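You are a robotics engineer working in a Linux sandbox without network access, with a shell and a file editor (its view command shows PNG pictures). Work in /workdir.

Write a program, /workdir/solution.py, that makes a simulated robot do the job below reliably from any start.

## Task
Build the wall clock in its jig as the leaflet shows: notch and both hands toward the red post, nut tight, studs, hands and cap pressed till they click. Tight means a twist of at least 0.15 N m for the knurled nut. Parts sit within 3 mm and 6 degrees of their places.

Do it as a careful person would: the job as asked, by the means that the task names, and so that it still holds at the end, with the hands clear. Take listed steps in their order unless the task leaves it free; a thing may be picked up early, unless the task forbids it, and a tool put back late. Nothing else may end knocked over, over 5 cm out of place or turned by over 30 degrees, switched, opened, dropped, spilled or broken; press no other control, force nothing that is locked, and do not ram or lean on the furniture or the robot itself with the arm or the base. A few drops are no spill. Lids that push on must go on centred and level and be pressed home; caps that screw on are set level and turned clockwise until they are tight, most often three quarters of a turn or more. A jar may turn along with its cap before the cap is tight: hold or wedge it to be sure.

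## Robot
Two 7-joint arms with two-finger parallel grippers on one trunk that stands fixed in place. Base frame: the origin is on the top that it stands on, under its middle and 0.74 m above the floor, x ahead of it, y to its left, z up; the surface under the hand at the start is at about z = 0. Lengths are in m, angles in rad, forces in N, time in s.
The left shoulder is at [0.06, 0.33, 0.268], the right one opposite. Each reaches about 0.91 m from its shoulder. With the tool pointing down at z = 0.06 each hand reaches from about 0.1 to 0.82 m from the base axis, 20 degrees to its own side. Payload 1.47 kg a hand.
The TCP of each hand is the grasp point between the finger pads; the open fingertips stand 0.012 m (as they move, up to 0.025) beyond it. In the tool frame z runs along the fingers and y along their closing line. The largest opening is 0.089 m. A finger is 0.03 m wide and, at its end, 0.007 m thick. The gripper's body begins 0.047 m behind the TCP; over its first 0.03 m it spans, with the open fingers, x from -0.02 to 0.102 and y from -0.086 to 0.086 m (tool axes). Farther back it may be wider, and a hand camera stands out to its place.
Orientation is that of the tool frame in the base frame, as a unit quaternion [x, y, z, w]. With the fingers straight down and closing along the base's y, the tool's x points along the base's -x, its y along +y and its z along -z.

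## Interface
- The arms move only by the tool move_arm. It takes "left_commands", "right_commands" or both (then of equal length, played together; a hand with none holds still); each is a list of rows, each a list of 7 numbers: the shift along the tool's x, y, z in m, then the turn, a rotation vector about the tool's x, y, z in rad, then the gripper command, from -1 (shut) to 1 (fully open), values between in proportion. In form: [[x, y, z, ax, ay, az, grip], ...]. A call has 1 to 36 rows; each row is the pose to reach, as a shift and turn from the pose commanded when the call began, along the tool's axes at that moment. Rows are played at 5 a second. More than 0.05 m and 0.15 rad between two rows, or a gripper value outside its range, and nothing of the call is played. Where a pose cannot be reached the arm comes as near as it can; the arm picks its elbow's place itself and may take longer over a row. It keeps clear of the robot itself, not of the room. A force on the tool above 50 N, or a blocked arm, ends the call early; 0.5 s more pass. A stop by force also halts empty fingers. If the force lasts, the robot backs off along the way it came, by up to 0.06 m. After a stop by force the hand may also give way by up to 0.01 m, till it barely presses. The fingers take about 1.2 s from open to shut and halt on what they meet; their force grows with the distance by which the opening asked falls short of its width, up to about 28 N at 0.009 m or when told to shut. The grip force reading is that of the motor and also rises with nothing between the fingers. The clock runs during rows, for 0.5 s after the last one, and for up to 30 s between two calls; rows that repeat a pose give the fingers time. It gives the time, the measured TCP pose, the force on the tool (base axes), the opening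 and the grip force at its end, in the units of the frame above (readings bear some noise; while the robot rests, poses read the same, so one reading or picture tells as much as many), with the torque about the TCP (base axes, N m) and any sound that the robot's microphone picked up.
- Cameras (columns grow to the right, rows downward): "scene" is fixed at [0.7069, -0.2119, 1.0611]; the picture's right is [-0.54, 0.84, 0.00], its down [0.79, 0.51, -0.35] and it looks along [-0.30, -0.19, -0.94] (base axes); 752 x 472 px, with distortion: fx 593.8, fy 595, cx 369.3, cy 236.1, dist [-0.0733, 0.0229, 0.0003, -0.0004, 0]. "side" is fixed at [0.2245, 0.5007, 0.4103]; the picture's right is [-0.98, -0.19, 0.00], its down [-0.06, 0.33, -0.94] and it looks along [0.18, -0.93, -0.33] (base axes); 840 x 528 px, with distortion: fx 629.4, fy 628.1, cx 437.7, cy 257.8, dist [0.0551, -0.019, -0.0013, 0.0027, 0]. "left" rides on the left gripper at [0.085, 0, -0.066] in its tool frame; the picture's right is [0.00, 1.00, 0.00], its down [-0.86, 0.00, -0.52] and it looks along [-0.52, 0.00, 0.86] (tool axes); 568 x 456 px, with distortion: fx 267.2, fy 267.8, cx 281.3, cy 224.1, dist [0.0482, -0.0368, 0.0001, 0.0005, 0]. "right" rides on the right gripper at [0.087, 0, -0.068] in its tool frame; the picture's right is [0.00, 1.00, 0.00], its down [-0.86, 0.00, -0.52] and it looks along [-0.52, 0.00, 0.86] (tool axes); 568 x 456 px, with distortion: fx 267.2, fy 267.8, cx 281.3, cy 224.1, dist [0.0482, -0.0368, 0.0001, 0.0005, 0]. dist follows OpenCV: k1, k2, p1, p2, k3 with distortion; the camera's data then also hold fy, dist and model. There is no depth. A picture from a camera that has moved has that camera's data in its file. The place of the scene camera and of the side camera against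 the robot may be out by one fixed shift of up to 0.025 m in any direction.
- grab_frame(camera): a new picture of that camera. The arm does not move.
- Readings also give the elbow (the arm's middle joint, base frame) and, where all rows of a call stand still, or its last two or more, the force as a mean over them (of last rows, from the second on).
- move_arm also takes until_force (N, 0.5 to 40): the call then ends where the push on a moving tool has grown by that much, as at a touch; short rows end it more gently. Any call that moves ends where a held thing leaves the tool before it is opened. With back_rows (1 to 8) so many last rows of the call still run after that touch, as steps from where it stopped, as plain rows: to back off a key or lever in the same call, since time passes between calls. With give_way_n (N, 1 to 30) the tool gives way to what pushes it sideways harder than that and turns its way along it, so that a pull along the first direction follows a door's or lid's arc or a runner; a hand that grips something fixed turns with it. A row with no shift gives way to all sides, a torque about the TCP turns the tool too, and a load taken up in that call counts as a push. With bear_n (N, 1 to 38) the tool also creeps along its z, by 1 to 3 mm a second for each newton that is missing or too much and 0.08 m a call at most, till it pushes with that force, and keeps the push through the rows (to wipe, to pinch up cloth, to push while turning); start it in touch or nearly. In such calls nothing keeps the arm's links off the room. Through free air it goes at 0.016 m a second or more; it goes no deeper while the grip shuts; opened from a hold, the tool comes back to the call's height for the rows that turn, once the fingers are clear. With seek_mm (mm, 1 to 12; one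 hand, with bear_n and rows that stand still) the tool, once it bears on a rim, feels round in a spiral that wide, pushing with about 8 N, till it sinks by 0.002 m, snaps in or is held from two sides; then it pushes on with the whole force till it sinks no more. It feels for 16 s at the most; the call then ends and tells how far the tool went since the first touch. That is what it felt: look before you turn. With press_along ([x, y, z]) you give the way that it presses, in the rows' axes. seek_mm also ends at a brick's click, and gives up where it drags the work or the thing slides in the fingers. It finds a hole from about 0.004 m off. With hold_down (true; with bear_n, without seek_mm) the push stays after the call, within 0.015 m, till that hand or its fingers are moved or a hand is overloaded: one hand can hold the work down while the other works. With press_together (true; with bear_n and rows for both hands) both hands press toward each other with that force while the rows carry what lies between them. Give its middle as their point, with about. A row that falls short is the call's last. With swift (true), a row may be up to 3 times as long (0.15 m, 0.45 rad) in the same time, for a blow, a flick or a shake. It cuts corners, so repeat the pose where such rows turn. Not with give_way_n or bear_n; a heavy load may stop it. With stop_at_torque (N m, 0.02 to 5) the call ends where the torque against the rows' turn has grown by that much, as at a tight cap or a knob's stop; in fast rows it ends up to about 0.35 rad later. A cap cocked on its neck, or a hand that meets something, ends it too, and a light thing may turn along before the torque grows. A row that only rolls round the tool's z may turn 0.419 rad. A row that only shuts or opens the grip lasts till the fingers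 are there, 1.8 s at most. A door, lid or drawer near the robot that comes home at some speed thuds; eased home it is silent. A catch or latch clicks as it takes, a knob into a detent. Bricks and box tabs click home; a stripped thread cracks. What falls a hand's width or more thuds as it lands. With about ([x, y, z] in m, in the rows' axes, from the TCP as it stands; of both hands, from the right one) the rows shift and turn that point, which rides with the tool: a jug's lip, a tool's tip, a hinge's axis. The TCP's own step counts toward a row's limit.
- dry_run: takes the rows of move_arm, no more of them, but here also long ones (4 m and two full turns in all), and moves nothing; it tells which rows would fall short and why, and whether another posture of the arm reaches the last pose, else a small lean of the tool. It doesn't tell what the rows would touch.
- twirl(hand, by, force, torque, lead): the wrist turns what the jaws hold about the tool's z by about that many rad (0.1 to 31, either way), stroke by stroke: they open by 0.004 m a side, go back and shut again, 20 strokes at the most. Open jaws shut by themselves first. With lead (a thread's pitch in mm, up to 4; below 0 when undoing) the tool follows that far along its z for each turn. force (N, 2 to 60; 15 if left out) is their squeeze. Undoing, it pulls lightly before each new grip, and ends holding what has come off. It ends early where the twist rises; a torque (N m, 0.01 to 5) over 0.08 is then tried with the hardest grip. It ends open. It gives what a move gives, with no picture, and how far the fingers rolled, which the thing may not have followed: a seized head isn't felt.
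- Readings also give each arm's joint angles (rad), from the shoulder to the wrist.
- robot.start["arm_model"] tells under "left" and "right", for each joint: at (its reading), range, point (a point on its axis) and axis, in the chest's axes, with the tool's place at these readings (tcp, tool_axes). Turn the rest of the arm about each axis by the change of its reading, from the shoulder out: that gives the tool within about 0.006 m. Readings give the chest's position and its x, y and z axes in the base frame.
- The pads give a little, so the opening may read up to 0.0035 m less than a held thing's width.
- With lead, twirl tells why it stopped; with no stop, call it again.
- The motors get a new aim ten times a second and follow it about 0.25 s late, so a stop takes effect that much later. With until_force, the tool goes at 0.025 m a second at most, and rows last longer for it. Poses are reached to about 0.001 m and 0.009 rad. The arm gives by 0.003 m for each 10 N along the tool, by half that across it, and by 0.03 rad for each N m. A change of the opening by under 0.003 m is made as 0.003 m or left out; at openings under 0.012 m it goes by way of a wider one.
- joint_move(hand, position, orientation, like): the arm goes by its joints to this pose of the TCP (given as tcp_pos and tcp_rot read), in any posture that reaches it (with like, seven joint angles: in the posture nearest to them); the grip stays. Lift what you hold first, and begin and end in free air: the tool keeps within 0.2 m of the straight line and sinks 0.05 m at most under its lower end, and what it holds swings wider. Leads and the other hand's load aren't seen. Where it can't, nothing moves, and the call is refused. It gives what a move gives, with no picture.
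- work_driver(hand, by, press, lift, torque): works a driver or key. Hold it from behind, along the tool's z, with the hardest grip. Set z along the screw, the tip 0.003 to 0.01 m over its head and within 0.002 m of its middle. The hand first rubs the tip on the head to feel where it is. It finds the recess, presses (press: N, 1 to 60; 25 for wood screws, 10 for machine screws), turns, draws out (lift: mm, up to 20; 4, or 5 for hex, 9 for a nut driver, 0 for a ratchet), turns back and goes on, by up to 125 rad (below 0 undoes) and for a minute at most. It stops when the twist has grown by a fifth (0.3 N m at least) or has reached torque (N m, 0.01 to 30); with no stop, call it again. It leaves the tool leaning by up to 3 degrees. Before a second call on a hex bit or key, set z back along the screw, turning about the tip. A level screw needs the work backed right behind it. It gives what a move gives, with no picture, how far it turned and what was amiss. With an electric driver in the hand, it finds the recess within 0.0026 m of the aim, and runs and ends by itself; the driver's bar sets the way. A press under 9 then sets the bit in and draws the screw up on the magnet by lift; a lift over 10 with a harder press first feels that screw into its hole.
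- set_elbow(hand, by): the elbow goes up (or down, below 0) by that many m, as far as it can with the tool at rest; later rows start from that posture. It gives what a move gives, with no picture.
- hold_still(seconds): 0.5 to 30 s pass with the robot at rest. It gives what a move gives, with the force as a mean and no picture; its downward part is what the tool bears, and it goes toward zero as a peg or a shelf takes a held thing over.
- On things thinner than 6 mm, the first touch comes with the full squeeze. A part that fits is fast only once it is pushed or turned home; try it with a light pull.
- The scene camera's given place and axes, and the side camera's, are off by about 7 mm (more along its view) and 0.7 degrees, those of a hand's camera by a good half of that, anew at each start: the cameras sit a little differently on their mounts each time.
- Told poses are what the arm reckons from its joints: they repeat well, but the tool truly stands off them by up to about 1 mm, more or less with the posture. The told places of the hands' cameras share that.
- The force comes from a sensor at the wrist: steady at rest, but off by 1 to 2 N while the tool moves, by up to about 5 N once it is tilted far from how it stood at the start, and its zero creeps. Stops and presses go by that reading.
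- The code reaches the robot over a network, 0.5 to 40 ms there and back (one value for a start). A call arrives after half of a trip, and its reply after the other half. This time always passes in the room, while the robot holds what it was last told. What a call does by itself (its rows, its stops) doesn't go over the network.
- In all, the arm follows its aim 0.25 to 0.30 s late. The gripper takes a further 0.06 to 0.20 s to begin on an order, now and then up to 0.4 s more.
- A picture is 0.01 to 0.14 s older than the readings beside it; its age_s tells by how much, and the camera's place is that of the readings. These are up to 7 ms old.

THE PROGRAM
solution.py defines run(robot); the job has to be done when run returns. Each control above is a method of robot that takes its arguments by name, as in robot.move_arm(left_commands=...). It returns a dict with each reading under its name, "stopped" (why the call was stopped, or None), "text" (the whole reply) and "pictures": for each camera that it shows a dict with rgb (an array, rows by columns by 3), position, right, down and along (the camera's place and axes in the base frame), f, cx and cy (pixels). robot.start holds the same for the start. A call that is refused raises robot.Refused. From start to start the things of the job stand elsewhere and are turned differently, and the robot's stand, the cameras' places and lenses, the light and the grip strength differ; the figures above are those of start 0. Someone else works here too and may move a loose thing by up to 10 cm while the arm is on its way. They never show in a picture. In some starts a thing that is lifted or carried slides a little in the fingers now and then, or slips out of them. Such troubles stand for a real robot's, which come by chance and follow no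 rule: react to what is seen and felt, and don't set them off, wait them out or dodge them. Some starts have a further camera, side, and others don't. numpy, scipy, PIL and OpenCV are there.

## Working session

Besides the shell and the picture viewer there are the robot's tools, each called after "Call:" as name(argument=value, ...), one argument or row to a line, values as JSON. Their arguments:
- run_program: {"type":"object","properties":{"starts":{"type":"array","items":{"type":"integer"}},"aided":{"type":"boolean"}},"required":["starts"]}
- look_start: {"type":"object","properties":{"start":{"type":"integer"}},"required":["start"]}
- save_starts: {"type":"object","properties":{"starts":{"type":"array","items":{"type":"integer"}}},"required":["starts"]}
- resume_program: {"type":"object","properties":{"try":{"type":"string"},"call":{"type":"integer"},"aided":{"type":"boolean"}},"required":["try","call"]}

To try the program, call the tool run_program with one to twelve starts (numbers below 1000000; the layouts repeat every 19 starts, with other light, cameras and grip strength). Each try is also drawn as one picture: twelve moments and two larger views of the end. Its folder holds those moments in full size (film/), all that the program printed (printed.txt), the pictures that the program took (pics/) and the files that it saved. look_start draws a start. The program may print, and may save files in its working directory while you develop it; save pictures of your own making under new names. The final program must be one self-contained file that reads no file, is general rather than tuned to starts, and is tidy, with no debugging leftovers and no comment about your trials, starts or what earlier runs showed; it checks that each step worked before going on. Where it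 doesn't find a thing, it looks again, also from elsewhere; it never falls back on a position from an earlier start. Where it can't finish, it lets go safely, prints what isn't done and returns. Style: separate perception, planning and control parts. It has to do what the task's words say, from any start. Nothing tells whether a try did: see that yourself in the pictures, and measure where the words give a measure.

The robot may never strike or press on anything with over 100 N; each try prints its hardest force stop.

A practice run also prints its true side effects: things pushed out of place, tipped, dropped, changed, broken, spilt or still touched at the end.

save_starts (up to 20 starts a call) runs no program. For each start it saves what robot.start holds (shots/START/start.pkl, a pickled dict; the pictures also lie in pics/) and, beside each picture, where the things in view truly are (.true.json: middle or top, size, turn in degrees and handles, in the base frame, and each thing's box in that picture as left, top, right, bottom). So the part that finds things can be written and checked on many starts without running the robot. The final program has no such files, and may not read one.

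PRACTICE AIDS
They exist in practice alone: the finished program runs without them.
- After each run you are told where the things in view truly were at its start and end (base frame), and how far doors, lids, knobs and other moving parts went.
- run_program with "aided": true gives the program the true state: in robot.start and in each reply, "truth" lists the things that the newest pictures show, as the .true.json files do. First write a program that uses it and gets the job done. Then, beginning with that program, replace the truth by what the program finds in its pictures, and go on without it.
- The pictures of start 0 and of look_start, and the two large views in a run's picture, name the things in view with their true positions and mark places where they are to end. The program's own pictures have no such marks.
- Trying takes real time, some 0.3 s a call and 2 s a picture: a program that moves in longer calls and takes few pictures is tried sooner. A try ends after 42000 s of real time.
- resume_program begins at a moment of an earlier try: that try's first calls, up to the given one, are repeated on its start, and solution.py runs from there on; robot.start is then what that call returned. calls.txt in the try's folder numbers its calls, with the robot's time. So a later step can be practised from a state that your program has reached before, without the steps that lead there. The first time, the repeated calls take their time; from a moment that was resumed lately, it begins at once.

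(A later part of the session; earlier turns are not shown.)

```bash
cd /workdir; for p in hanger "rubber washer" "brass washer" nut "hour hand" "minute hand" cap; do echo -n "$p: "; cat runs/03[56]_*/log.txt | grep -E "seated $p " | awk '{printf "%.2f\n", $NF}' | sort -n | tr '\n' ' '; echo; done; cat src/34_grasps.py
```

```text
hanger: 0.73 0.92 0.93 0.93 0.94 0.96 0.97 0.97 0.97 0.98 0.98 0.98 0.98 0.99 0.99 1.00 1.00 
rubber washer: 0.54 0.55 0.59 0.60 0.61 0.62 0.62 0.63 0.64 0.67 0.68 0.70 0.73 0.73 0.74 0.75 0.80 0.81 
brass washer: 0.81 0.86 0.87 0.88 0.89 0.90 0.91 0.92 0.92 0.92 0.92 0.93 0.97 0.99 1.00 1.00 1.00 
nut: 0.71 0.75 0.76 0.77 0.78 0.79 0.82 0.82 0.83 0.84 0.85 0.85 0.85 0.89 0.89 0.91 0.94 
hour hand: 0.71 0.74 0.74 0.76 0.76 0.78 0.79 0.81 0.81 0.82 0.82 0.82 0.82 0.84 0.87 0.87 0.88 0.89 0.89 0.90 0.92 0.93 0.95 
minute hand: 0.65 0.70 0.72 0.74 0.74 0.76 0.77 0.78 0.78 0.78 0.81 0.82 0.82 0.82 0.84 0.93 
cap: 0.49 0.51 0.62 0.62 0.63 0.63 0.63 0.66 0.68 0.69 0.71 0.71 0.72 0.72 0.74 0.75 0.75 0.78 0.78 0.81 0.84 0.84 0.84 0.85 0.88 0.91 
# ----------------------------------------------------------------------------------------------------------------------
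# Grasps
# ----------------------------------------------------------------------------------------------------------------------

TIP = fingertip(0.015)
ALL_ROUND = np.arange(12) * np.pi / 6
PAD_END = TIP - 0.002
STUD_OFFSET = -0.0115  # a stud is held at the pads' edge, so that its pin stands clear of the fingers


@dataclass
class Grasp:
    tool: np.ndarray
    width: float  # of the part between the pads
    gap: float = 0.011  # by how much more the jaws are open before they shut
    cost: float = 0.0
    spare: float = 0.001  # the fingertips feel for what the part lies on and stay this far off it; None if they don't
    from_above: bool = False  # whether the hand comes straight down rather than along its fingers

    @property
    def way(self):
        return -Z if self.from_above else self.tool[:3, 2]

    def back(self, distance):
        return shifted(self.tool, -distance * self.way)

    def chain(self):
        """Above the part, and at the part with enough lift for the clearance from its support not to count."""
        return [self.back(0.025), shifted(self.tool, 0.0025 * Z)]

    def likeness(self, other):
        """1 if the fingers stand as they do in the other grasp; near 0 if they are elsewhere or turned by half a radian."""
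        step = inverse(self.tool) @ other.tool
        return np.exp((abs(step[1, 1]) + step[2, 2] - 2) / 0.04 - (np.linalg.norm(step[:3, 3]) / 0.02) ** 2)

    def following(self, old, new):
        """The grasp after its part has turned out to lie at the new pose rather than the old one."""
        tool = turned(self.tool, old[:3, 3], turn_of(new @ inverse(old)) * Z)
        return replace(self, tool=shifted(tool, (new - old)[:3, 3] * (1, 1, 0)))


def fingers_at(point, yaw, lean=0.0, offset=0.0):
    """The tool pose that has a point between the fingertips, `offset` from their middle toward the camera."""
    return hand_down(point, yaw, lean) @ make_pose((-offset, 0, -TIP))


def lowest_corner(tool):
    return place(tool, [(-FINGER_HALF_WIDTH, 0, TIP), (FINGER_HALF_WIDTH, 0, TIP)])[:, 2].min()


def squared(held):
    """The pose of a part in the tool frame once the pads have centred it and turned its flanks to themselves."""
    axis = held[:3, 2]
    if abs(axis[1]) > 0.7:
        return held
    return shifted(turned(held, held[:3, 3], np.cross(axis, unit(axis * (1, 0, 1)))), -held[1, 3] * Y)


def distinct(grasps, count, step):
    """The best grasps that differ by about this step in how the hand is turned."""
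    chosen = {}
    for grasp in sorted(grasps, key=lambda grasp: grasp.cost):
        chosen.setdefault(tuple(np.round(grasp.tool[:3, ::2] / step).flat), grasp)
    return list(chosen.values())[:count]


def part_grasps(part, pose, solids, awkward=False):
    """The grasps of a flat part, however it lies, that bring the pads far enough down its edges.

    The pads end short of the fingertips, so on a bare surface only the corners of far-leaning fingers get a hold.
    For a part in an `awkward` place, more turns, offsets and openings of the hand are tried."""
    solids = [solid for solid in solids if solid.distance(pose[:3, 3]) < 0.2] + part_solids(part, pose)[1:] * (part is not HANGER)
    slants = [(0.0, 0.0), (-0.2, -0.009), (0.2, 0.009), (-0.6, -0.013), (0.6, 0.013), (-1.15, -0.0214)]
    slants += [(0.0, -0.011), (0.0, 0.011), (-0.9, -0.0165)] * awkward
    turns = np.arange(24) * np.pi / 12 if awkward else ALL_ROUND
    if part is HANGER or (part.blade and not awkward):
        turns = ALL_ROUND[::6]
    along = np.arctan2(-pose[0, 1], pose[1, 1]) if part.blade else np.arctan2(pose[1, 2], pose[0, 2] + 1e-9)
    sinks = np.linspace(0, max(part.height / 2 - part.tips, 0.0025), 9)
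    width, grasps = 2 * part.radius, []
    for gap in (0.012, 0.005)[:1 + awkward]:
        balls = np.r_[gripper_balls(width + gap), gripper_balls(width)[:56]]
        for (rank, x), turn, (lean, offset) in itertools.product(enumerate(part.grips), turns, slants):
            edge = place(pose, x * X + np.linspace(0, part.height, 21)[:, None] * Z)
            tool = fingers_at(edge[10], along + turn, lean, offset)
            tool = shifted(tool, (edge[10, 2] - lowest_corner(tool)) * Z)
            centres = place(tool, balls[:, :3]) - np.r_[-0.02, -0.01, sinks][:, None, None] * Z
            free = int(np.cumprod((distance_to(solids, centres) - balls[:, 3]).min(1) > -0.0005).sum()) - 2
            if free <= 0:
                continue
            tool, grounded = shifted(tool, -sinks[free - 1] * Z), free < len(sinks)
            across, upward, ahead = place(inverse(tool), edge).T
            hold = part.height * np.mean((np.abs(across) < FINGER_HALF_WIDTH) & (ahead < PAD_END))
            if hold > 0.0006:
                cost = (2.2 * abs(lean) ** 0.5 + 1500 * max(0.0018 - hold, 0) + 0.5 * grounded + 0.2 * rank + 30 * abs(offset) * (lean == 0)
                        + 1.0 * (gap < 0.01) + 2.0 * abs(np.sin(turn)) * bool(part.blade) + 3 * abs(upward[-1] - upward[0]) / part.height)
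                grasps.append(Grasp(tool, width, gap, cost, 0.0 if grounded else None, True))
    return distinct(grasps, 70, 0.4) if awkward else distinct(grasps, 14, 0.1)


def mounting_grasps(item, level):
    """The grasps in which a loose part can be mounted; there are none if it lies the wrong way."""
    foot = item.centre * (1, 1, 0) + (level + 0.001) * Z
    if item.body is STUD_BODY:
        tools = [fingers_at(foot, np.arctan2(item.axis[1], item.axis[0]), 0, STUD_OFFSET)] if abs(item.axis[2]) < 0.15 else []
    else:
        tools = [fingers_at(foot + 0.001 * Z, yaw) for yaw in ALL_ROUND] if item.axis[2] > 0.98 else []
    return [Grasp(tool, item.body.width) for tool in tools]


def regrasp(body, pose):
    """A grasp in which a loose part could be mounted once it has been let go at this pose and has come to rest."""
    axis = pose[:3, 2] * (1, 1, 0) + 1e-6 * X if body is STUD_BODY else Z
    return mounting_grasps(Item(body, axis_pose(body, place(pose, body.middle), axis)), 0.004)[0]


def bites(item):
    """The ways for the jaws to shut on a loose part: yaws, turns away from them, line of touch, width and cost."""
    body, along = item.body, np.arctan2(item.axis[1], item.axis[0])
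    flank = place(item.pose, np.linspace(0, body.height, 21)[:, None] * Z)
    if abs(item.axis[2]) > 0.97:
        yield [0.0], np.arange(48) * np.pi / 24, flank, body.width, np.zeros(48)
    else:
        turns = np.array([0, -0.2, 0.2, -0.4, 0.4] if body is STUD_BODY else [0.0])
        yield [along, along + np.pi], turns, flank, body.width, 2 * np.abs(turns)
    if body is STUD_BODY and abs(item.axis[2]) < 0.15:
        ends = place(item.pose, (body.height - STUD_PIN) / 2 * Z) + np.linspace(-0.002, 0.002, 9)[:, None] * Z
        yield [along - np.pi / 2, along + np.pi / 2], np.zeros(1), ends, body.height + STUD_PIN, np.full(1, 0.8)


def shifting_grasps(item, level, gap, solids):
    """The best grasps of any kind, the jaws open by `gap` more than the part is wide, that keep the gripper clear."""
    solids = [solid for solid in solids if solid.distance(item.centre) < 0.3]
    best_offset = STUD_OFFSET if item.body is STUD_BODY and abs(item.axis[2]) > 0.97 else 0.0
    leans = np.outer((0.3, 0.6, 0.85, 1.05), (-1, 1)).ravel().tolist() + [0.0]
    offsets = np.outer((0.006, 0.0105, 0.013), (-1, 1)).ravel().tolist() + [0.0]
    grasps = []
    for yaws, turns, touch, width, turn_costs in bites(item):
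        middle, balls = touch.mean(0), gripper_balls(width + gap)
        spins = np.array([turned(np.eye(4), middle, turn * Z) for turn in turns])
        for yaw, lean, offset, lift in itertools.product(yaws, leans, offsets, (0.001, 0.003, 0.005)):
            tool = fingers_at(middle, yaw, lean, offset)
            tool = tool @ make_pose(Z * (lowest_corner(tool) - level - lift) / np.cos(lean))
            x, _, z = place(inverse(tool), touch).T
            hold = np.linalg.norm(touch[-1] - touch[0]) * np.mean((np.abs(x) < FINGER_HALF_WIDTH - 0.002) & (z < PAD_END))
            if hold > 0.0035:
                tools = spins @ tool
                centres = np.einsum("nab,mb->nma", tools[:, :3, :3], balls[:, :3]) + tools[:, None, :3, 3] + 0.0025 * Z
                clearances = (distance_to(solids, centres) - balls[:, 3]).min(1)
                costs = (0.8 * abs(lean) + 25 * abs(offset - best_offset) + 150 * max(0.007 - hold, 0) + turn_costs
                         + 500 * np.maximum(0.0035 - clearances, 0) + 0.0075 / gap)
                grasps += [Grasp(tools[index], width, gap, costs[index]) for index in np.flatnonzero(clearances > 0.0002)]
    return distinct(grasps, 60, 0.4)


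def setting_down(thing, held):
    """The best two ways, each a cost and a tool pose, to set a part down at the origin so that it comes to rest the right way."""
    options = []
    for lean in np.arange(-23, 17) * 0.05:
        tool = hand_down(np.zeros(3), 0.0, lean)
        tool = shifted(tool, -place(tool @ held, thing.middle))
        underside, tilt = thing.underside(tool @ held), np.arccos(np.clip((tool @ held)[2, 2], -1, 1))
        floor = min(underside, lowest_corner(tool))
        if thing is STUD_BODY:
            tilt = max(abs(np.pi / 2 - tilt) - 0.45 * (abs(held[2, 2]) > 0.8), 0)
        elif thing not in (CAP_BODY, HOUR, MINUTE):
            tilt = min(tilt, np.pi - tilt)
        options.append((6 * tilt + 150 * (underside - floor) + 0.1 * abs(lean), shifted(tool, -floor * Z)))
    return sorted(options, key=lambda option: option[0])[:2]


def righting_costs(grasps, thing, pose):
    """For each grasp of a part that lies at the pose, how hard it would be to set it down the right way."""
    return np.array([setting_down(thing, squared(inverse(grasp.tool) @ pose))[0][0] for grasp in grasps])


@dataclass
class Pinch:
    """A way to take the face by its rim: at an angle from the notch, with the tool's y up (1) or down (-1)."""
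    angle: float
    side: int

    OPENING, DEPTH, PITCH, TILT, CARRY = 0.018, 0.016, np.radians(22), np.radians(8), 0.122

    def tool(self, face, pitch=0.0, depth=DEPTH):
        out, up = heading(self.angle), self.side * Z
        rim = out * FACE_RADIUS - FACE_THICKNESS / 2 * Z
        flat = make_pose(rim + out * (TIP - depth), np.array([np.cross(out, up), up, -out]).T)
        return face @ turned(flat, rim, pitch * np.cross(out, Z))

    def scoop(self, face, share):
        """The stand is too low for a level hand, so the hand comes in pitched and tips the face up to meet it."""
        out = heading(self.angle)
        tipped = face @ turned(np.eye(4), -out * STAND_RADIUS - FACE_THICKNESS * Z, share * self.TILT * np.cross(out, Z))
        return self.tool(tipped, (1 - share) * self.PITCH)

    def chain(self, face, seat):
        """From before the face on its stand to behind the face on its seat."""
        lifted, over = (shifted(pose, (self.CARRY - pose[2, 3]) * Z) for pose in (face, seat))
        halfway = flat_pose(*(lifted + over)[:2, 3] / 2, yaw_of(lifted + over), self.CARRY)
        return [self.tool(face, self.PITCH, -0.015), self.scoop(face, 0), self.scoop(face, 1),
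                self.tool(lifted), self.tool(halfway), *self.ending(seat)]

    def ending(self, seat):
        """Over the seat, on it, and drawn back from it."""
        face = shifted(seat, FACE_THICKNESS * Z)
        return [self.tool(shifted(face, (self.CARRY - face[2, 3]) * Z)), self.tool(face), self.tool(face, depth=-0.008)]


def notch_hook(face, turn, height, side, flip, lean):
    """The tool pose that has one finger of the jaws, open by 0.05, in the notch of a face turned on its stand."""
    upright = hand_down((0.1095, side * 0.0285, fingertip(0.05) + height), flip)
    return face @ flat_pose(0, 0, turn) @ flat_pose(0.007 * max(-lean, 0), 0) @ turned(upright, (0.0945, 0, height), lean * Y)


class HoleSearch:
    """Works out how a held part is off from the places and heights at which it was stopped on its way down.

    Each barrier is given by the height of its top, its x in the part's frame and the play that the part has on it.
    A part that rests on a barrier may seem to be lower than that by `give`."""

    def __init__(self, barriers, spreads, give=0.0025):
        self.barriers, self.give = sorted(barriers, reverse=True), give
        random = np.random.default_rng(0)
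        self.errors = random.normal(size=(4000, 3)) * spreads * random.choice([1, 2, 4], (4000, 1))
        self.weights = np.exp(-0.3 * np.linalg.norm(self.errors / np.maximum(spreads, 1e-9), axis=1))

    def is_through(self, height):
        return height < self.barriers[-1][0] - self.give

    def explains(self, height):
        return any(abs(top - height) < 0.0018 for top, _, _ in self.barriers)

    def chances(self, offsets):
        """For each barrier, error and offset (x, y, yaw), the chance of passing."""
        x, y, yaw = np.moveaxis(self.errors + np.asarray(offsets)[..., None, :], -1, 0)
        return np.array([0.5 + 0.47 * np.tanh((play + 0.0002 - np.hypot(x, y + arm * yaw)) / 0.0003) for _, arm, play in self.barriers])

    def stopped(self, offset, height):
        """Takes a stop into account and tells the offset to try next."""
        index = int(np.argmin([abs(top - height) for top, _, _ in self.barriers]))
        chances = self.chances(offset)
        self.weights = self.weights * chances[:index].prod(0) * (1 - chances[index])
        self.weights /= self.weights.sum()
        trials = -self.errors[np.random.default_rng(0).choice(len(self.errors), 150, p=self.weights)]
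        return trials[np.argmax(self.chances(trials).prod(0) @ self.weights)]


def shaft_barriers(hole, seat):
    """The steps of the shaft that a part with this hole has to pass."""
    return [(top, 0.0, max(hole - radius, 0.0003)) for radius, top in SHAFT_STEPS if top > seat + 0.002]
```

```bash
cd /workdir; cat src/00_head.py src/10_models.py
```

```text
"""Builds the wall clock in its jig with the arm that stands nearer to it.

The file has five parts: geometry and the kit's dimensions, perception, planning, control and the job itself.
Lengths are in metres, angles in radians, forces in newtons. A pose is a 4 x 4 matrix in the base frame.
"""
import copy
import itertools
from contextlib import suppress
from dataclasses import dataclass, replace
from functools import cached_property, partial

import cv2
import numpy as np
from scipy import ndimage
from scipy.optimize import least_squares
from scipy.spatial.transform import Rotation
import pickle, time, traceback  #DBG
np.set_printoptions(precision=4, suppress=True, linewidth=250)  #DBG
_LOG = {'file': None, 'n': 0, 't0': time.time(), 't': 0, 'calls': 0}  #DBG
def log(*a):  #DBG
    if _LOG['file'] is None: _LOG['file'] = open('log.txt', 'w', buffering=1)  #DBG
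    print('[%d %.0f %.0f]' % (_LOG['calls'], _LOG['t'], time.time() - _LOG['t0']), *a, file=_LOG['file'])  #DBG
def _watch(limit):  #DBG
    import threading, os, ctypes  #DBG
    main = threading.get_ident()  #DBG
    def bark():  #DBG
        time.sleep(limit); log('WATCHDOG'); ctypes.pythonapi.PyThreadState_SetAsyncExc(ctypes.c_ulong(main), ctypes.py_object(KeyboardInterrupt)); time.sleep(60); os._exit(3)  #DBG
    threading.Thread(target=bark, daemon=True).start()  #DBG
def mm(v): return np.round(np.asarray(v, float) * 1e3, 2)  #DBG

# ======================================================================================================================
# Geometry
# ======================================================================================================================

X, Y, Z = np.eye(3)


class Trouble(Exception):
    """A step could not be done."""
    def __init__(self, *a): log('RAISED', *a); super().__init__(*a)  #DBG


def unit(vector):
    vector = np.asarray(vector, float)
    return vector / np.linalg.norm(vector, axis=-1, keepdims=True)


def wrap(angle):
    return (angle + np.pi) % (2 * np.pi) - np.pi


def make_pose(position=(0, 0, 0), turn=None):
    """The pose with this position and this turn, given as a matrix or as a rotation vector."""
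    pose = np.eye(4)
    pose[:3, 3] = position
    if turn is not None:
        turn = np.asarray(turn, float)
        pose[:3, :3] = turn if turn.ndim == 2 else cv2.Rodrigues(turn)[0]
    return pose


def flat_pose(x, y, yaw=0.0, z=0.0):
    return make_pose((x, y, z), yaw * Z)


def inverse(pose):
    return make_pose(-pose[:3, :3].T @ pose[:3, 3], pose[:3, :3].T)


def place(pose, points):
    """Points given in the frame of a pose, expressed in the frame that the pose is given in."""
    return np.asarray(points, float) @ pose[:3, :3].T + pose[:3, 3]


def shifted(pose, shift):
    return make_pose(shift) @ pose


def turned(pose, point, turn):
    """The pose turned by a rotation vector about a point."""
    point = np.asarray(point, float)
    return make_pose(point, turn) @ make_pose(-point) @ pose


def turn_of(pose):
    return Rotation.from_matrix(pose[..., :3, :3]).as_rotvec()


def yaw_of(pose):
    return np.arctan2(pose[1, 0], pose[0, 0])


def heading(yaw):
    return np.array([np.cos(yaw), np.sin(yaw), 0.0])


def hand_down(position, yaw, lean=0.0):
    """A tool pose with the fingers down and the camera on the side `yaw`; with `lean` the wrist goes that way too."""
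    return flat_pose(*position[:2], yaw, position[2]) @ make_pose(turn=lean * Y) @ make_pose(turn=np.pi * X)


@dataclass
class Box:
    pose: np.ndarray
    half: np.ndarray

    @classmethod
    def spanning(cls, frame, low, high):
        low, high = np.array(low, float), np.array(high, float)
        return cls(frame @ make_pose((low + high) / 2), (high - low) / 2)

    def distance(self, points):
        over = np.abs((points - self.pose[:3, 3]) @ self.pose[:3, :3]) - self.half
        return np.linalg.norm(np.maximum(over, 0), axis=-1) + np.minimum(over.max(-1), 0)

    def crossing(self, start, ways, margin):
        """Where the lines start + t * way enter and leave the solid, grown by the margin."""
        start, ways = (start - self.pose[:3, 3]) @ self.pose[:3, :3], ways @ self.pose[:3, :3] + 1e-12
        ends = np.stack([(side * (self.half + margin) - start) / ways for side in (-1, 1)])
        return ends.min(0).max(-1), ends.max(0).min(-1)


@dataclass
class Column:
    """An upright cylinder."""
    centre: np.ndarray
    radius: float
    low: float
    high: float

    def distance(self, points):
        side = np.hypot(points[..., 0] - self.centre[0], points[..., 1] - self.centre[1]) - self.radius
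        ends = np.maximum(self.low - points[..., 2], points[..., 2] - self.high)
        return np.hypot(np.maximum(side, 0), np.maximum(ends, 0)) + np.minimum(np.maximum(side, ends), 0)

    def crossing(self, start, ways, margin):
        enter, leave = round_crossing(start[:2] - self.centre[:2], ways[..., :2], self.radius + margin)
        ends = np.stack([(height - start[2]) / (ways[..., 2] + 1e-12) for height in (self.low - margin, self.high + margin)])
        return np.maximum(enter, ends.min(0)), np.minimum(leave, ends.max(0))


@dataclass
class Ball:
    centre: np.ndarray
    radius: float

    def distance(self, points):
        return np.linalg.norm(points - self.centre, axis=-1) - self.radius

    def crossing(self, start, ways, margin):
        return round_crossing(start - self.centre, ways, self.radius + margin)


def round_crossing(start, ways, radius):
    """Where lines enter and leave a circle or sphere about the origin; they leave first if they miss it."""
    square = (ways * ways).sum(-1) + 1e-18
    nearest = -(ways @ start) / square
    excess = nearest ** 2 - (start @ start - radius ** 2) / square
    half = np.sign(excess) * np.sqrt(np.abs(excess))
    return nearest - half, nearest + half


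def hidden(solids, eye, points, margin):
    """Which points have a solid, grown by the margin, between them and the eye."""
    blocked = np.zeros(np.shape(points)[:-1], bool)
    for solid in solids:
        enter, leave = solid.crossing(eye, points - eye, margin)
        blocked |= (enter < leave) & (enter < 1) & (enter > 0)
    return blocked


def distance_to(solids, points):
    nearest = np.full(np.shape(points)[:-1], np.inf)
    for solid in solids:
        nearest = np.minimum(nearest, solid.distance(points))
    return nearest


# ----------------------------------------------------------------------------------------------------------------------
# Dimensions. The jig's frame lies on the table under the shaft, with x toward the red post.
# ----------------------------------------------------------------------------------------------------------------------

PLATE_LOW, PLATE_HIGH = (-0.07, -0.07, 0.0), (0.115, 0.07, 0.01)
POSTS = [(x, y) for x in (-0.055, 0.055) for y in (-0.055, 0.055)]
POST_RADIUS, POST_TOP = 0.0059, 0.0663
RED_POST, RED_POST_RADIUS, RED_POST_TOP = (0.098, 0.0), 0.0039, 0.08
HOUSING_HALF, POCKET_HALF, HOUSING_TOP = 0.0358, 0.0288, 0.057
MOVEMENT_HALF, MOVEMENT_TOP = 0.028, 0.061
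SHAFT_STEPS = [(0.004, 0.085), (0.0027, 0.093), (0.0018, 0.1), (0.0012, 0.105)]  # radius and top of each step
THREAD_TOP, SHAFT_TIP = SHAFT_STEPS[0][1], SHAFT_STEPS[-1][1]

BOARD_HALF, BOARD_TOP, RIDGE_TOP = (0.08, 0.125), 0.014, 0.022
BOARD_HOLES = [(-0.058, y) for y in (0.052, 0.0, -0.052, -0.104)]
RIDGES = [((0.052, y), 0.003) for y in (0.102, 0.058, -0.01, -0.052)]  # middle and half width; all are 0.036 long
RIDGES += [((-0.005, y), 0.005) for y in (0.1, 0.048)] + [((-0.005, y), 0.003) for y in (-0.063, -0.103)]

FACE_RADIUS, FACE_THICKNESS = 0.1, 0.006
NOTCH_ROOT, NOTCH_HALF_WIDTH = 0.093, 0.005
STUD_HOLES = [0.08 * heading(quarter * np.pi / 2) for quarter in range(4)]
STAND_RADIUS, STAND_TOP = 0.045, 0.04

LEAFLET_HALF_WIDTH, LEAFLET_TOP, LEAFLET_SLOPE = 0.21, 0.265, 0.62  # its frame lies under its lower edge


@dataclass(frozen=True)
class Part:
    """A part that goes on the shaft. Its frame lies in its underside, at the hole, with x toward its long end."""
    name: str
    radius: float
    hole: float
    height: float
    seat: float  # height of its underside in the finished clock
    slot: tuple = None  # x, y and yaw on the parts board
    tips: float = 0.0  # how high above its underside the fingertips should stand
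    blade: tuple = ()  # half of the outline of its long end
    grips: tuple = (0.0,)  # the places along its x where it can be taken, the best first

    @property
    def middle(self):
        return np.array([np.mean([x for x, _ in self.blade]) if self.blade else 0.0, 0.0, self.height / 2])

    @property
    def corners(self):
        hub = [self.radius * heading(angle) + z * Z for angle in np.arange(12) * np.pi / 6 for z in (0, self.height)]
        return np.array(hub + [(x, side * y, z) for x, y in self.blade for side in (-1, 1) for z in (0, 0.002)])

    def underside(self, pose):
        return place(pose, self.corners)[:, 2].min()

    def margin(self, x, y):
        """About how far points in its plane lie outside its outline."""
        margin = np.hypot(x, y) - self.radius
        if not self.blade:
            return margin
        xs, ys = zip(*self.blade)
        return np.minimum(margin, np.max([np.abs(y) - np.interp(x, xs, ys), xs[0] - x, x - xs[-1]], 0))


HANGER = Part("hanger", 0.01, 0.0043, 0.002, 0.061, (-0.005, -0.062, -np.pi / 2), -0.002,
              ((-0.01, 0.004), (-0.004, 0.01), (0.046, 0.01), (0.052, 0.004)), (0.021, 0.032, 0.044, 0.008))
RUBBER = Part("rubber washer", 0.0105, 0.0044, 0.003, 0.063, (-0.005, 0.1, 0.0), -0.002)
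BRASS = Part("brass washer", 0.01, 0.0043, 0.002, 0.072, (-0.005, 0.048, 0.0), -0.003)
NUT = Part("nut", 0.0125, 0.004, 0.009, 0.074)
HOUR = Part("hour hand", 0.007, 0.0026, 0.007, 0.086, (0.052, 0.09, -np.pi / 2), 0.001,
            ((-0.015, 0.0043), (0.004, 0.003), (0.036, 0.0055), (0.051, 0.0)))
MINUTE = Part("minute hand", 0.007, 0.00175, 0.007, 0.093, (0.052, -0.02, -np.pi / 2), 0.001,
              ((-0.015, 0.0043), (0.004, 0.003), (0.05, 0.004), (0.071, 0.0)))
CAP = Part("cap", 0.0065, 0.0015, 0.011, 0.1)
FACE = Part("clock face", FACE_RADIUS, 0.0046, FACE_THICKNESS, 0.066)
BOARD_PARTS = (HANGER, RUBBER, BRASS, HOUR, MINUTE)
SKEW_LIMIT = np.radians(5.5)


@dataclass(frozen=True)
class Body:
    """A small turned part that lies about loose: convex pieces, each given as rings of radius and height."""
    name: str
    pieces: tuple

    def rings(self, piece):
        angles = np.arange(24) * np.pi / 12
        return np.array([(radius * np.cos(angle), radius * np.sin(angle), z) for radius, z in piece for angle in angles])

    def underside(self, pose):
        return min(place(pose, self.rings(piece))[:, 2].min() for piece in self.pieces)

    @property
    def width(self):
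        return 2 * max(radius for radius, _ in self.pieces[0])

    @property
    def height(self):
        return max(z for _, z in self.pieces[0])

    @property
    def middle(self):
        return self.height / 2 * Z

    @property
    def reach(self):
        return max(np.hypot(radius, z - self.middle[2]) for piece in self.pieces for radius, z in piece)


STUD_PIN = 0.006
STUD_BODY = Body("stud", (((0.006, 0.0), (0.006, 0.0088), (0.0048, 0.01), (0.005, 0.0012)),
                          ((0.0024, 0.0), (0.0024, -0.0046), (0.0013, -0.006))))
NUT_BODY = Body("nut", (((0.0125, 0.0), (0.0125, 0.009)),))
CAP_BODY = Body("cap", (((0.0065, 0.0), (0.0065, 0.009), (0.0045, 0.011), (0.005, 0.002)),))
BODIES = {NUT: NUT_BODY, CAP: CAP_BODY}


@dataclass(eq=False)
class Item:
    """A loose part and where it lies."""
    body: Body
    pose: np.ndarray
    attempts: int = 0

    @property
    def centre(self):
        return place(self.pose, self.body.middle)

    @property
    def axis(self):
        return self.pose[:3, 2]

    @property
    def ball(self):
        return Ball(self.centre, self.body.reach)


@dataclass
class Load:
    """What the hand holds: a Part or a Body, its pose in the tool frame, the opening, and where the tool took it."""
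    thing: object
    held: np.ndarray
    width: float
    origin: np.ndarray

    def balls(self):
        """Spheres that fill it, in the tool frame."""
        thing = self.thing
        if isinstance(thing, Body):
            rows = [(0, 0, thing.height / 2, thing.height / 2)]
        else:
            rows = [(x, 0, 0.003, 0.004) for x in np.arange(thing.blade[0][0], thing.blade[-1][0], 0.008)] if thing.blade else []
        rows = np.reshape(rows, (-1, 4))
        return np.c_[place(self.held, rows[:, :3]), rows[:, 3]]


CAMERA_PLACE, CAMERA_SLANT = (0.086, 0.0, -0.067), 0.543  # in the tool frame; it looks past the fingertips
POLE_LEAN = 0.255  # of the pole on the robot's trunk, backward
FULL_OPENING = 0.089
FINGER_HALF_WIDTH, FINGER_THICKNESS = 0.015, 0.007


def fingertip(opening):
    """How far the fingertips stand beyond the TCP."""
    return float(np.interp(opening, [0, 0.008, 0.025, 0.04, 0.06, 0.089], [0.0244, 0.025, 0.0252, 0.0241, 0.021, 0.0124]))


def gripper_balls(opening):
    """Spheres that fill the gripper, in the tool frame; those of the fingers come first."""
    tip, half = fingertip(opening), opening / 2
    rows = []
    for side, (back, radius) in itertools.product((-1, 1), ((0.003, 0.0035), (0.009, 0.0035), (0.018, 0.006),
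                                                           (0.027, 0.006), (0.036, 0.006), (0.045, 0.008))):
        rows += [(x, side * (half + radius), tip - back, radius)
                 for x in np.linspace(-1, 1, 6 if radius < 0.005 else 4) * (FINGER_HALF_WIDTH - 0.85 * radius)]
    joint, knuckle = np.array([half + 0.01, tip - 0.055]), np.array([0.043 + 0.362 * opening, -0.043 - 0.36 * opening])
    for side, x, share in itertools.product((-1, 1), (-0.006, 0.006), np.linspace(0, 1, 4)):
        y, z = joint + share * (knuckle - joint)
        rows.append((x, side * y, z, 0.01))
    rows += [(x, y, -0.063, 0.013) for x in (-0.01, 0.01) for y in (-0.036, -0.012, 0.012, 0.036)]
    rows += [(0, y, z, 0.028) for y in (-0.021, 0.021) for z in (-0.085, -0.11, -0.135)]
    rows += [(-0.043, y, z, 0.012) for y in (-0.007, 0.007) for z in (-0.093, -0.117)]
    rows += [(0.087, 0, -0.087, 0.023), (0.058, 0, -0.112, 0.012)]
    rows += [(0, 0, z, 0.04) for z in (-0.17, -0.21, -0.25)]
    return np.array(rows)


def jig_solids(jig):
    return [Box.spanning(jig, PLATE_LOW, PLATE_HIGH),
            Box.spanning(jig, (-HOUSING_HALF, -HOUSING_HALF, 0), (HOUSING_HALF, HOUSING_HALF, HOUSING_TOP)),
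            Box.spanning(jig, (-MOVEMENT_HALF, -MOVEMENT_HALF, 0), (MOVEMENT_HALF, MOVEMENT_HALF, MOVEMENT_TOP)),
            Column(jig[:2, 3], 0.004, 0, SHAFT_TIP),
            Column(place(jig, (*RED_POST, 0)), RED_POST_RADIUS, 0, RED_POST_TOP),
            *[Column(place(jig, (*post, 0)), POST_RADIUS, 0, POST_TOP) for post in POSTS]]


def board_solids(board):
    return [Box.spanning(board, (-BOARD_HALF[0], -BOARD_HALF[1], 0), (*BOARD_HALF, BOARD_TOP)),
            *[Box.spanning(board, (x - 0.018, y - half, 0), (x + 0.018, y + half, RIDGE_TOP)) for (x, y), half in RIDGES]]


def part_solids(part, pose):
    solids = [Column(pose[:2, 3], part.radius, pose[2, 3], pose[2, 3] + part.height)]
    if part.blade:
        xs, ys = zip(*part.blade)
        solids.append(Box.spanning(pose, (min(xs), -max(ys), 0), (max(xs), max(ys), 0.002)))
    return solids
```

```bash
cd /workdir; cat src/22_silhouettes.py
```

```text
# ----------------------------------------------------------------------------------------------------------------------
# Fitting the silhouettes of the small loose parts
# ----------------------------------------------------------------------------------------------------------------------

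MISMATCH_LIMIT = 0.2


def yellowness(image):
    """Near 1 on brass, about 0.35 on wood and near 0 on grey, whatever the shade."""
    return 1 - (image[..., 2] + 3) / (image[..., 1] * 0.6 + image[..., 0] * 0.4 + 6)


class Patch:
    """The pixels round a loose part in one view, with the share of each that looks like the part."""

    def __init__(self, view, body, centre, solids):
        self.view = view
        self.scale = scale = view.scale(centre) / (unit(centre - view.eye) @ view.pose[:3, 2]) ** 0.5
        reach = (body.reach + 0.006) * scale
        middle = np.round(view.project(centre))
        steps = np.arange(-int(reach), int(reach) + 1)
        pixels = middle + np.stack(np.meshgrid(steps, steps), -1).reshape(-1, 2)
        pixels = pixels[np.linalg.norm(pixels - middle, axis=1) < reach]
        front = view.eye + view.rays(pixels) * (np.linalg.norm(centre - view.eye) - body.reach)
        self.pixels = pixels[view.sees(front, solids, 0.001, 0.001)]
        self.usable = len(self.pixels) > 0.5 * len(pixels)
        if not self.usable:
            return
        colours = sample(cv2.GaussianBlur(view.image, (0, 0), 0.5), self.pixels)
        distance = np.linalg.norm(self.pixels - middle, axis=1) / scale
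        around, within = distance > body.reach + 0.002, distance < 0.8 * body.reach
        if around.sum() < 20 or within.sum() < 12:
            self.usable = False
            return
        value = yellowness(colours)
        ground = np.percentile(value[around], 70)
        self.contrast = np.percentile(value[within], 75) - ground
        self.share = np.clip((value - ground) / max(self.contrast, 0.1) * 1.3 - 0.15, 0, 1)
        glint = colours[:, 1] > 1.12 * np.percentile(colours[around, 1], 90)
        self.weights = np.where(glint & (self.share < 0.6), 0.05, 1.0)

    def depth_in(self, body, pose):
        """How far each pixel lies inside the body's silhouette; below 0 outside."""
        depth = np.full(len(self.pixels), -np.inf)
        for piece in body.pieces:
            hull = cv2.convexHull(self.view.project(place(pose, body.rings(piece))).astype("f"))[:, 0].astype(float)
            inward = unit((np.roll(hull, -1, 0) - hull)[:, ::-1] * (-1, 1) + 1e-9)
            depth = np.maximum(depth, (self.pixels @ inward.T - (hull * inward).sum(1)).min(1))
        return depth

    def errors(self, body, pose, softness):
        return (0.5 + 0.5 * np.tanh(self.depth_in(body, pose) / softness) - self.share) * self.weights

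    def mismatch(self, body, pose):
        """The pixels in and next to the silhouette that contradict it, as a share of its area."""
        depth = self.depth_in(body, pose)
        wrong = np.maximum(np.abs(self.errors(body, pose, 1.0)) - 0.25, 0) / 0.75
        area = (depth > 0).sum()
        return float(wrong[depth > -5].sum() / area) if area > 0.25 * (body.reach * self.scale) ** 2 else 1.0


def fit_body(patches, body, guess, spreads=(0.004, 0.004, 0.004, 0.4, 0.4), steps=(2.5, 1.5, 1.0, 1.0, 1.0)):
    """The pose near the guess at which a body's silhouette fits the patches, and the mismatch that is left.

    `spreads` tells how far it may shift along the base's axes and tilt about its own."""
    spreads, values = np.array(spreads, float), np.zeros(5)
    nudges = np.array([1e-4, 1e-4, 1e-4, 0.01, 0.01]) / spreads

    def pose_for(trial):
        change = trial * spreads
        return shifted(guess @ turned(np.eye(4), body.middle, (*change[3:], 0)), change[:3])

    for softness in steps:
        def errors(trial):
            return np.concatenate([patch.errors(body, pose_for(trial), softness) for patch in patches]) / 0.6

        error = errors(values)
        slope = np.stack([(errors(values + nudge * axis) - error) / nudge for nudge, axis in zip(nudges, np.eye(5))], 1)
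        values -= 1.3 * np.linalg.solve(slope.T @ slope + 1.3 * np.eye(5), slope.T @ error + values)
    pose = pose_for(values)
    return pose, float(np.mean([patch.mismatch(body, pose) for patch in patches]))


def axis_pose(body, middle, axis):
    """The pose that puts a body's middle at a point and its z along an axis."""
    axis = unit(axis)
    across = unit(np.cross(Z, axis)) if abs(axis[2]) < 0.9999 else Y
    return make_pose(middle, np.array([np.cross(across, axis), across, axis]).T) @ make_pose(-body.middle)


def rest_poses(body, centre, level, propped=False):
    """The ways in which a body can rest on a level, each with the freedom left to it. A stud may be propped on its pin."""
    turns = np.arange(12) * np.pi / 6
    standing, lying = (0.004, 0.004, 0.0007, 0.01, 0.01), (0.004, 0.004, 0.0007, 0.4, 0.01)
    if propped:
        ways = [(heading(turn) + 0.81 * Z, lying) for turn in turns]
    elif body is STUD_BODY:
        ways = [(-Z, standing)] + [(heading(turn) - 0.035 * Z, lying) for turn in turns]
    else:
        ways = [(Z, standing)]
    for axis, freedom in ways:
        pose = axis_pose(body, centre, axis)
        yield shifted(pose, (level - body.underside(pose)) * Z), freedom


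def fit_cap(views, guess, solids):
    """The cap's pose near the guess, and the mismatch. Its lower parts lie in shade, so only what faces up is fitted."""
    outline = Outline(0.0012)
    if abs(guess[2, 2]) > 0.7:
        outline.circle((0, 0), CAP.radius - 0.00045, CAP.height - 0.0005)
        guess, spreads = axis_pose(CAP_BODY, place(guess, CAP_BODY.middle), Z), (0.004, 0.004, 0.0007, 1e-6, 1e-6, 1e-6)
    else:
        outline.column((0, 0), CAP.radius - 0.0002, 0.001, CAP.height - 0.001)
        arch = [(CAP.radius - 0.0002) * heading(angle) for angle in np.pi + np.linspace(-1.0, 1.0, 6)]
        for start, end in zip(arch, arch[1:]):
            outline.line(start + 0.0004 * Z, end + 0.0004 * Z).line(end + (CAP.height - 0.0004) * Z, start + (CAP.height - 0.0004) * Z)
        guess, spreads = axis_pose(CAP_BODY, place(guess, CAP_BODY.middle), guess[:3, 2]), (0.0002, 0.004, 0.004, 0.2, 1e-6, 1e-6)
    pose, support = fit_outline(views, outline, guess, solids, spreads, 9, lambda view: 2 * view.image[..., 2], (3, 2, 1.5))
    return pose, 0.4 * (1 - support)


def hole_sign(views, pose):
    """Above 0 as far as the views show the cap's hole at the foot of this pose, below 0 if at its top."""
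    signs = [0.0]
    for view, (end, way) in itertools.product(views, ((0.0, -1), (CAP.height, 1))):
        face = pose @ make_pose(end * Z)
        if way * unit(view.eye - face[:3, 3]) @ pose[:3, 2] > 0.35:
            spot, around = (sample(view.image[..., 1], view.project(place(face, points)))
                            for points in ([(0, 0, 0), *ring(0.0006, 0), *ring(0.0012, 0)], ring(0.0032, 0)))
            signs.append(-way * (0.85 - spot.min() / (np.percentile(around, 25) + 1)))
    _LOG['signs'] = signs  #DBG
    return sum(signs)


def locate_cap(views, centre, level, solids):
    """The cap may stand on either end or lie on its side."""
    pose, mismatch = fit_cap(views, flat_pose(*centre[:2], 0, level), solids)
    _LOG['standing'] = mismatch  #DBG
    if mismatch > 0.05 and len(views) > 1:
        middle = place(pose, CAP_BODY.middle) * (1, 1, 0) + (level + CAP.radius) * Z
        lying = min((fit_cap(views, axis_pose(CAP_BODY, middle, heading(turn)), solids) for turn in np.arange(10) * np.pi / 10),
                    key=lambda fit: fit[1])
        _LOG['lying'] = lying[1]  #DBG
        if lying[1] < mismatch - 0.01:
            pose, mismatch = lying
    return axis_pose(CAP_BODY, place(pose, CAP_BODY.middle), pose[:3, 2] * (-1 if hole_sign(views, pose) < 0 else 1)), mismatch


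def locate_body(views, body, centre, level, solids, before=None):
    """The pose of a loose part near a point on a level, and the mismatch that is left. `before` is its last known pose."""
    if body is CAP_BODY:
        return locate_cap(views, centre, level, solids)
    pose, _ = next(rest_poses(body, centre, level))
    for attempt in range(3):
        patches = [Patch(view, body, place(pose, body.middle), solids) for view in views]
        patches = [patch for patch in patches if patch.usable]
        if not patches:
            return pose, 1.0
        if attempt < 2:
            pose, _ = fit_body(patches, body, pose, (0.004, 0.004, 0.003 if len(patches) > 1 else 1e-4, 0.01, 0.01), (4, 3, 2))
    _LOG['patches'] = patches  #DBG
    centre = place(pose, body.middle)

    def best(guesses):
        rough = sorted(((*fit_body(patches, body, *guess, (3.0, 2.0)), guess[1]) for guess in guesses), key=lambda fit: fit[1])
        return min((fit_body(patches, body, pose, freedom) for pose, _, freedom in rough[:3]), key=lambda fit: fit[1])

    pose, mismatch = best(rest_poses(body, centre, level))
    if body is STUD_BODY and len(patches) > 1:
        propped = best(rest_poses(body, centre, level, propped=True))
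        _LOG['propped'] = (mismatch, propped[1])  #DBG
        if propped[1] < 0.82 * mismatch:
            pose, mismatch = propped
    if (mismatch > 0.06 or body is NUT_BODY) and len(patches) > 1:
        slants = (1.2, 0.0) if body is NUT_BODY else (-0.5, 0.5)
        leaning = [axis_pose(body, centre, heading(turn) + slant * Z) for turn in np.arange(8) * np.pi / 4 for slant in slants]
        leaning = [shifted(pose, (level - body.underside(pose)) * Z) for pose in leaning] + ([] if before is None else [before])
        askew = best((pose, (0.004, 0.004, 0.004, 0.4, 0.4)) for pose in leaning)
        _LOG['askew'] = askew  #DBG
        if askew[1] < 0.6 * mismatch - 0.005:
            return askew
    return pose, mismatch


def relocate_item(views, item, solids):
    """The pose of a loose part in new views if it still lies about where it did, and the mismatch; None if unseen."""
    patches = [patch for patch in (Patch(view, item.body, item.centre, solids) for view in views) if patch.usable]
    if not patches:
        return None
    if item.body is CAP_BODY:
        pose, mismatch = fit_cap([patch.view for patch in patches], item.pose, solids)
        return axis_pose(CAP_BODY, place(pose, CAP_BODY.middle), pose[:3, 2] * np.sign(pose[:3, 2] @ item.axis)), mismatch
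    lying = item.body is STUD_BODY and abs(item.axis[2]) < 0.9
    return fit_body(patches, item.body, item.pose, (0.001, 0.001, 0.0005, 0.1 if lying else 0.01, 0.01))
```

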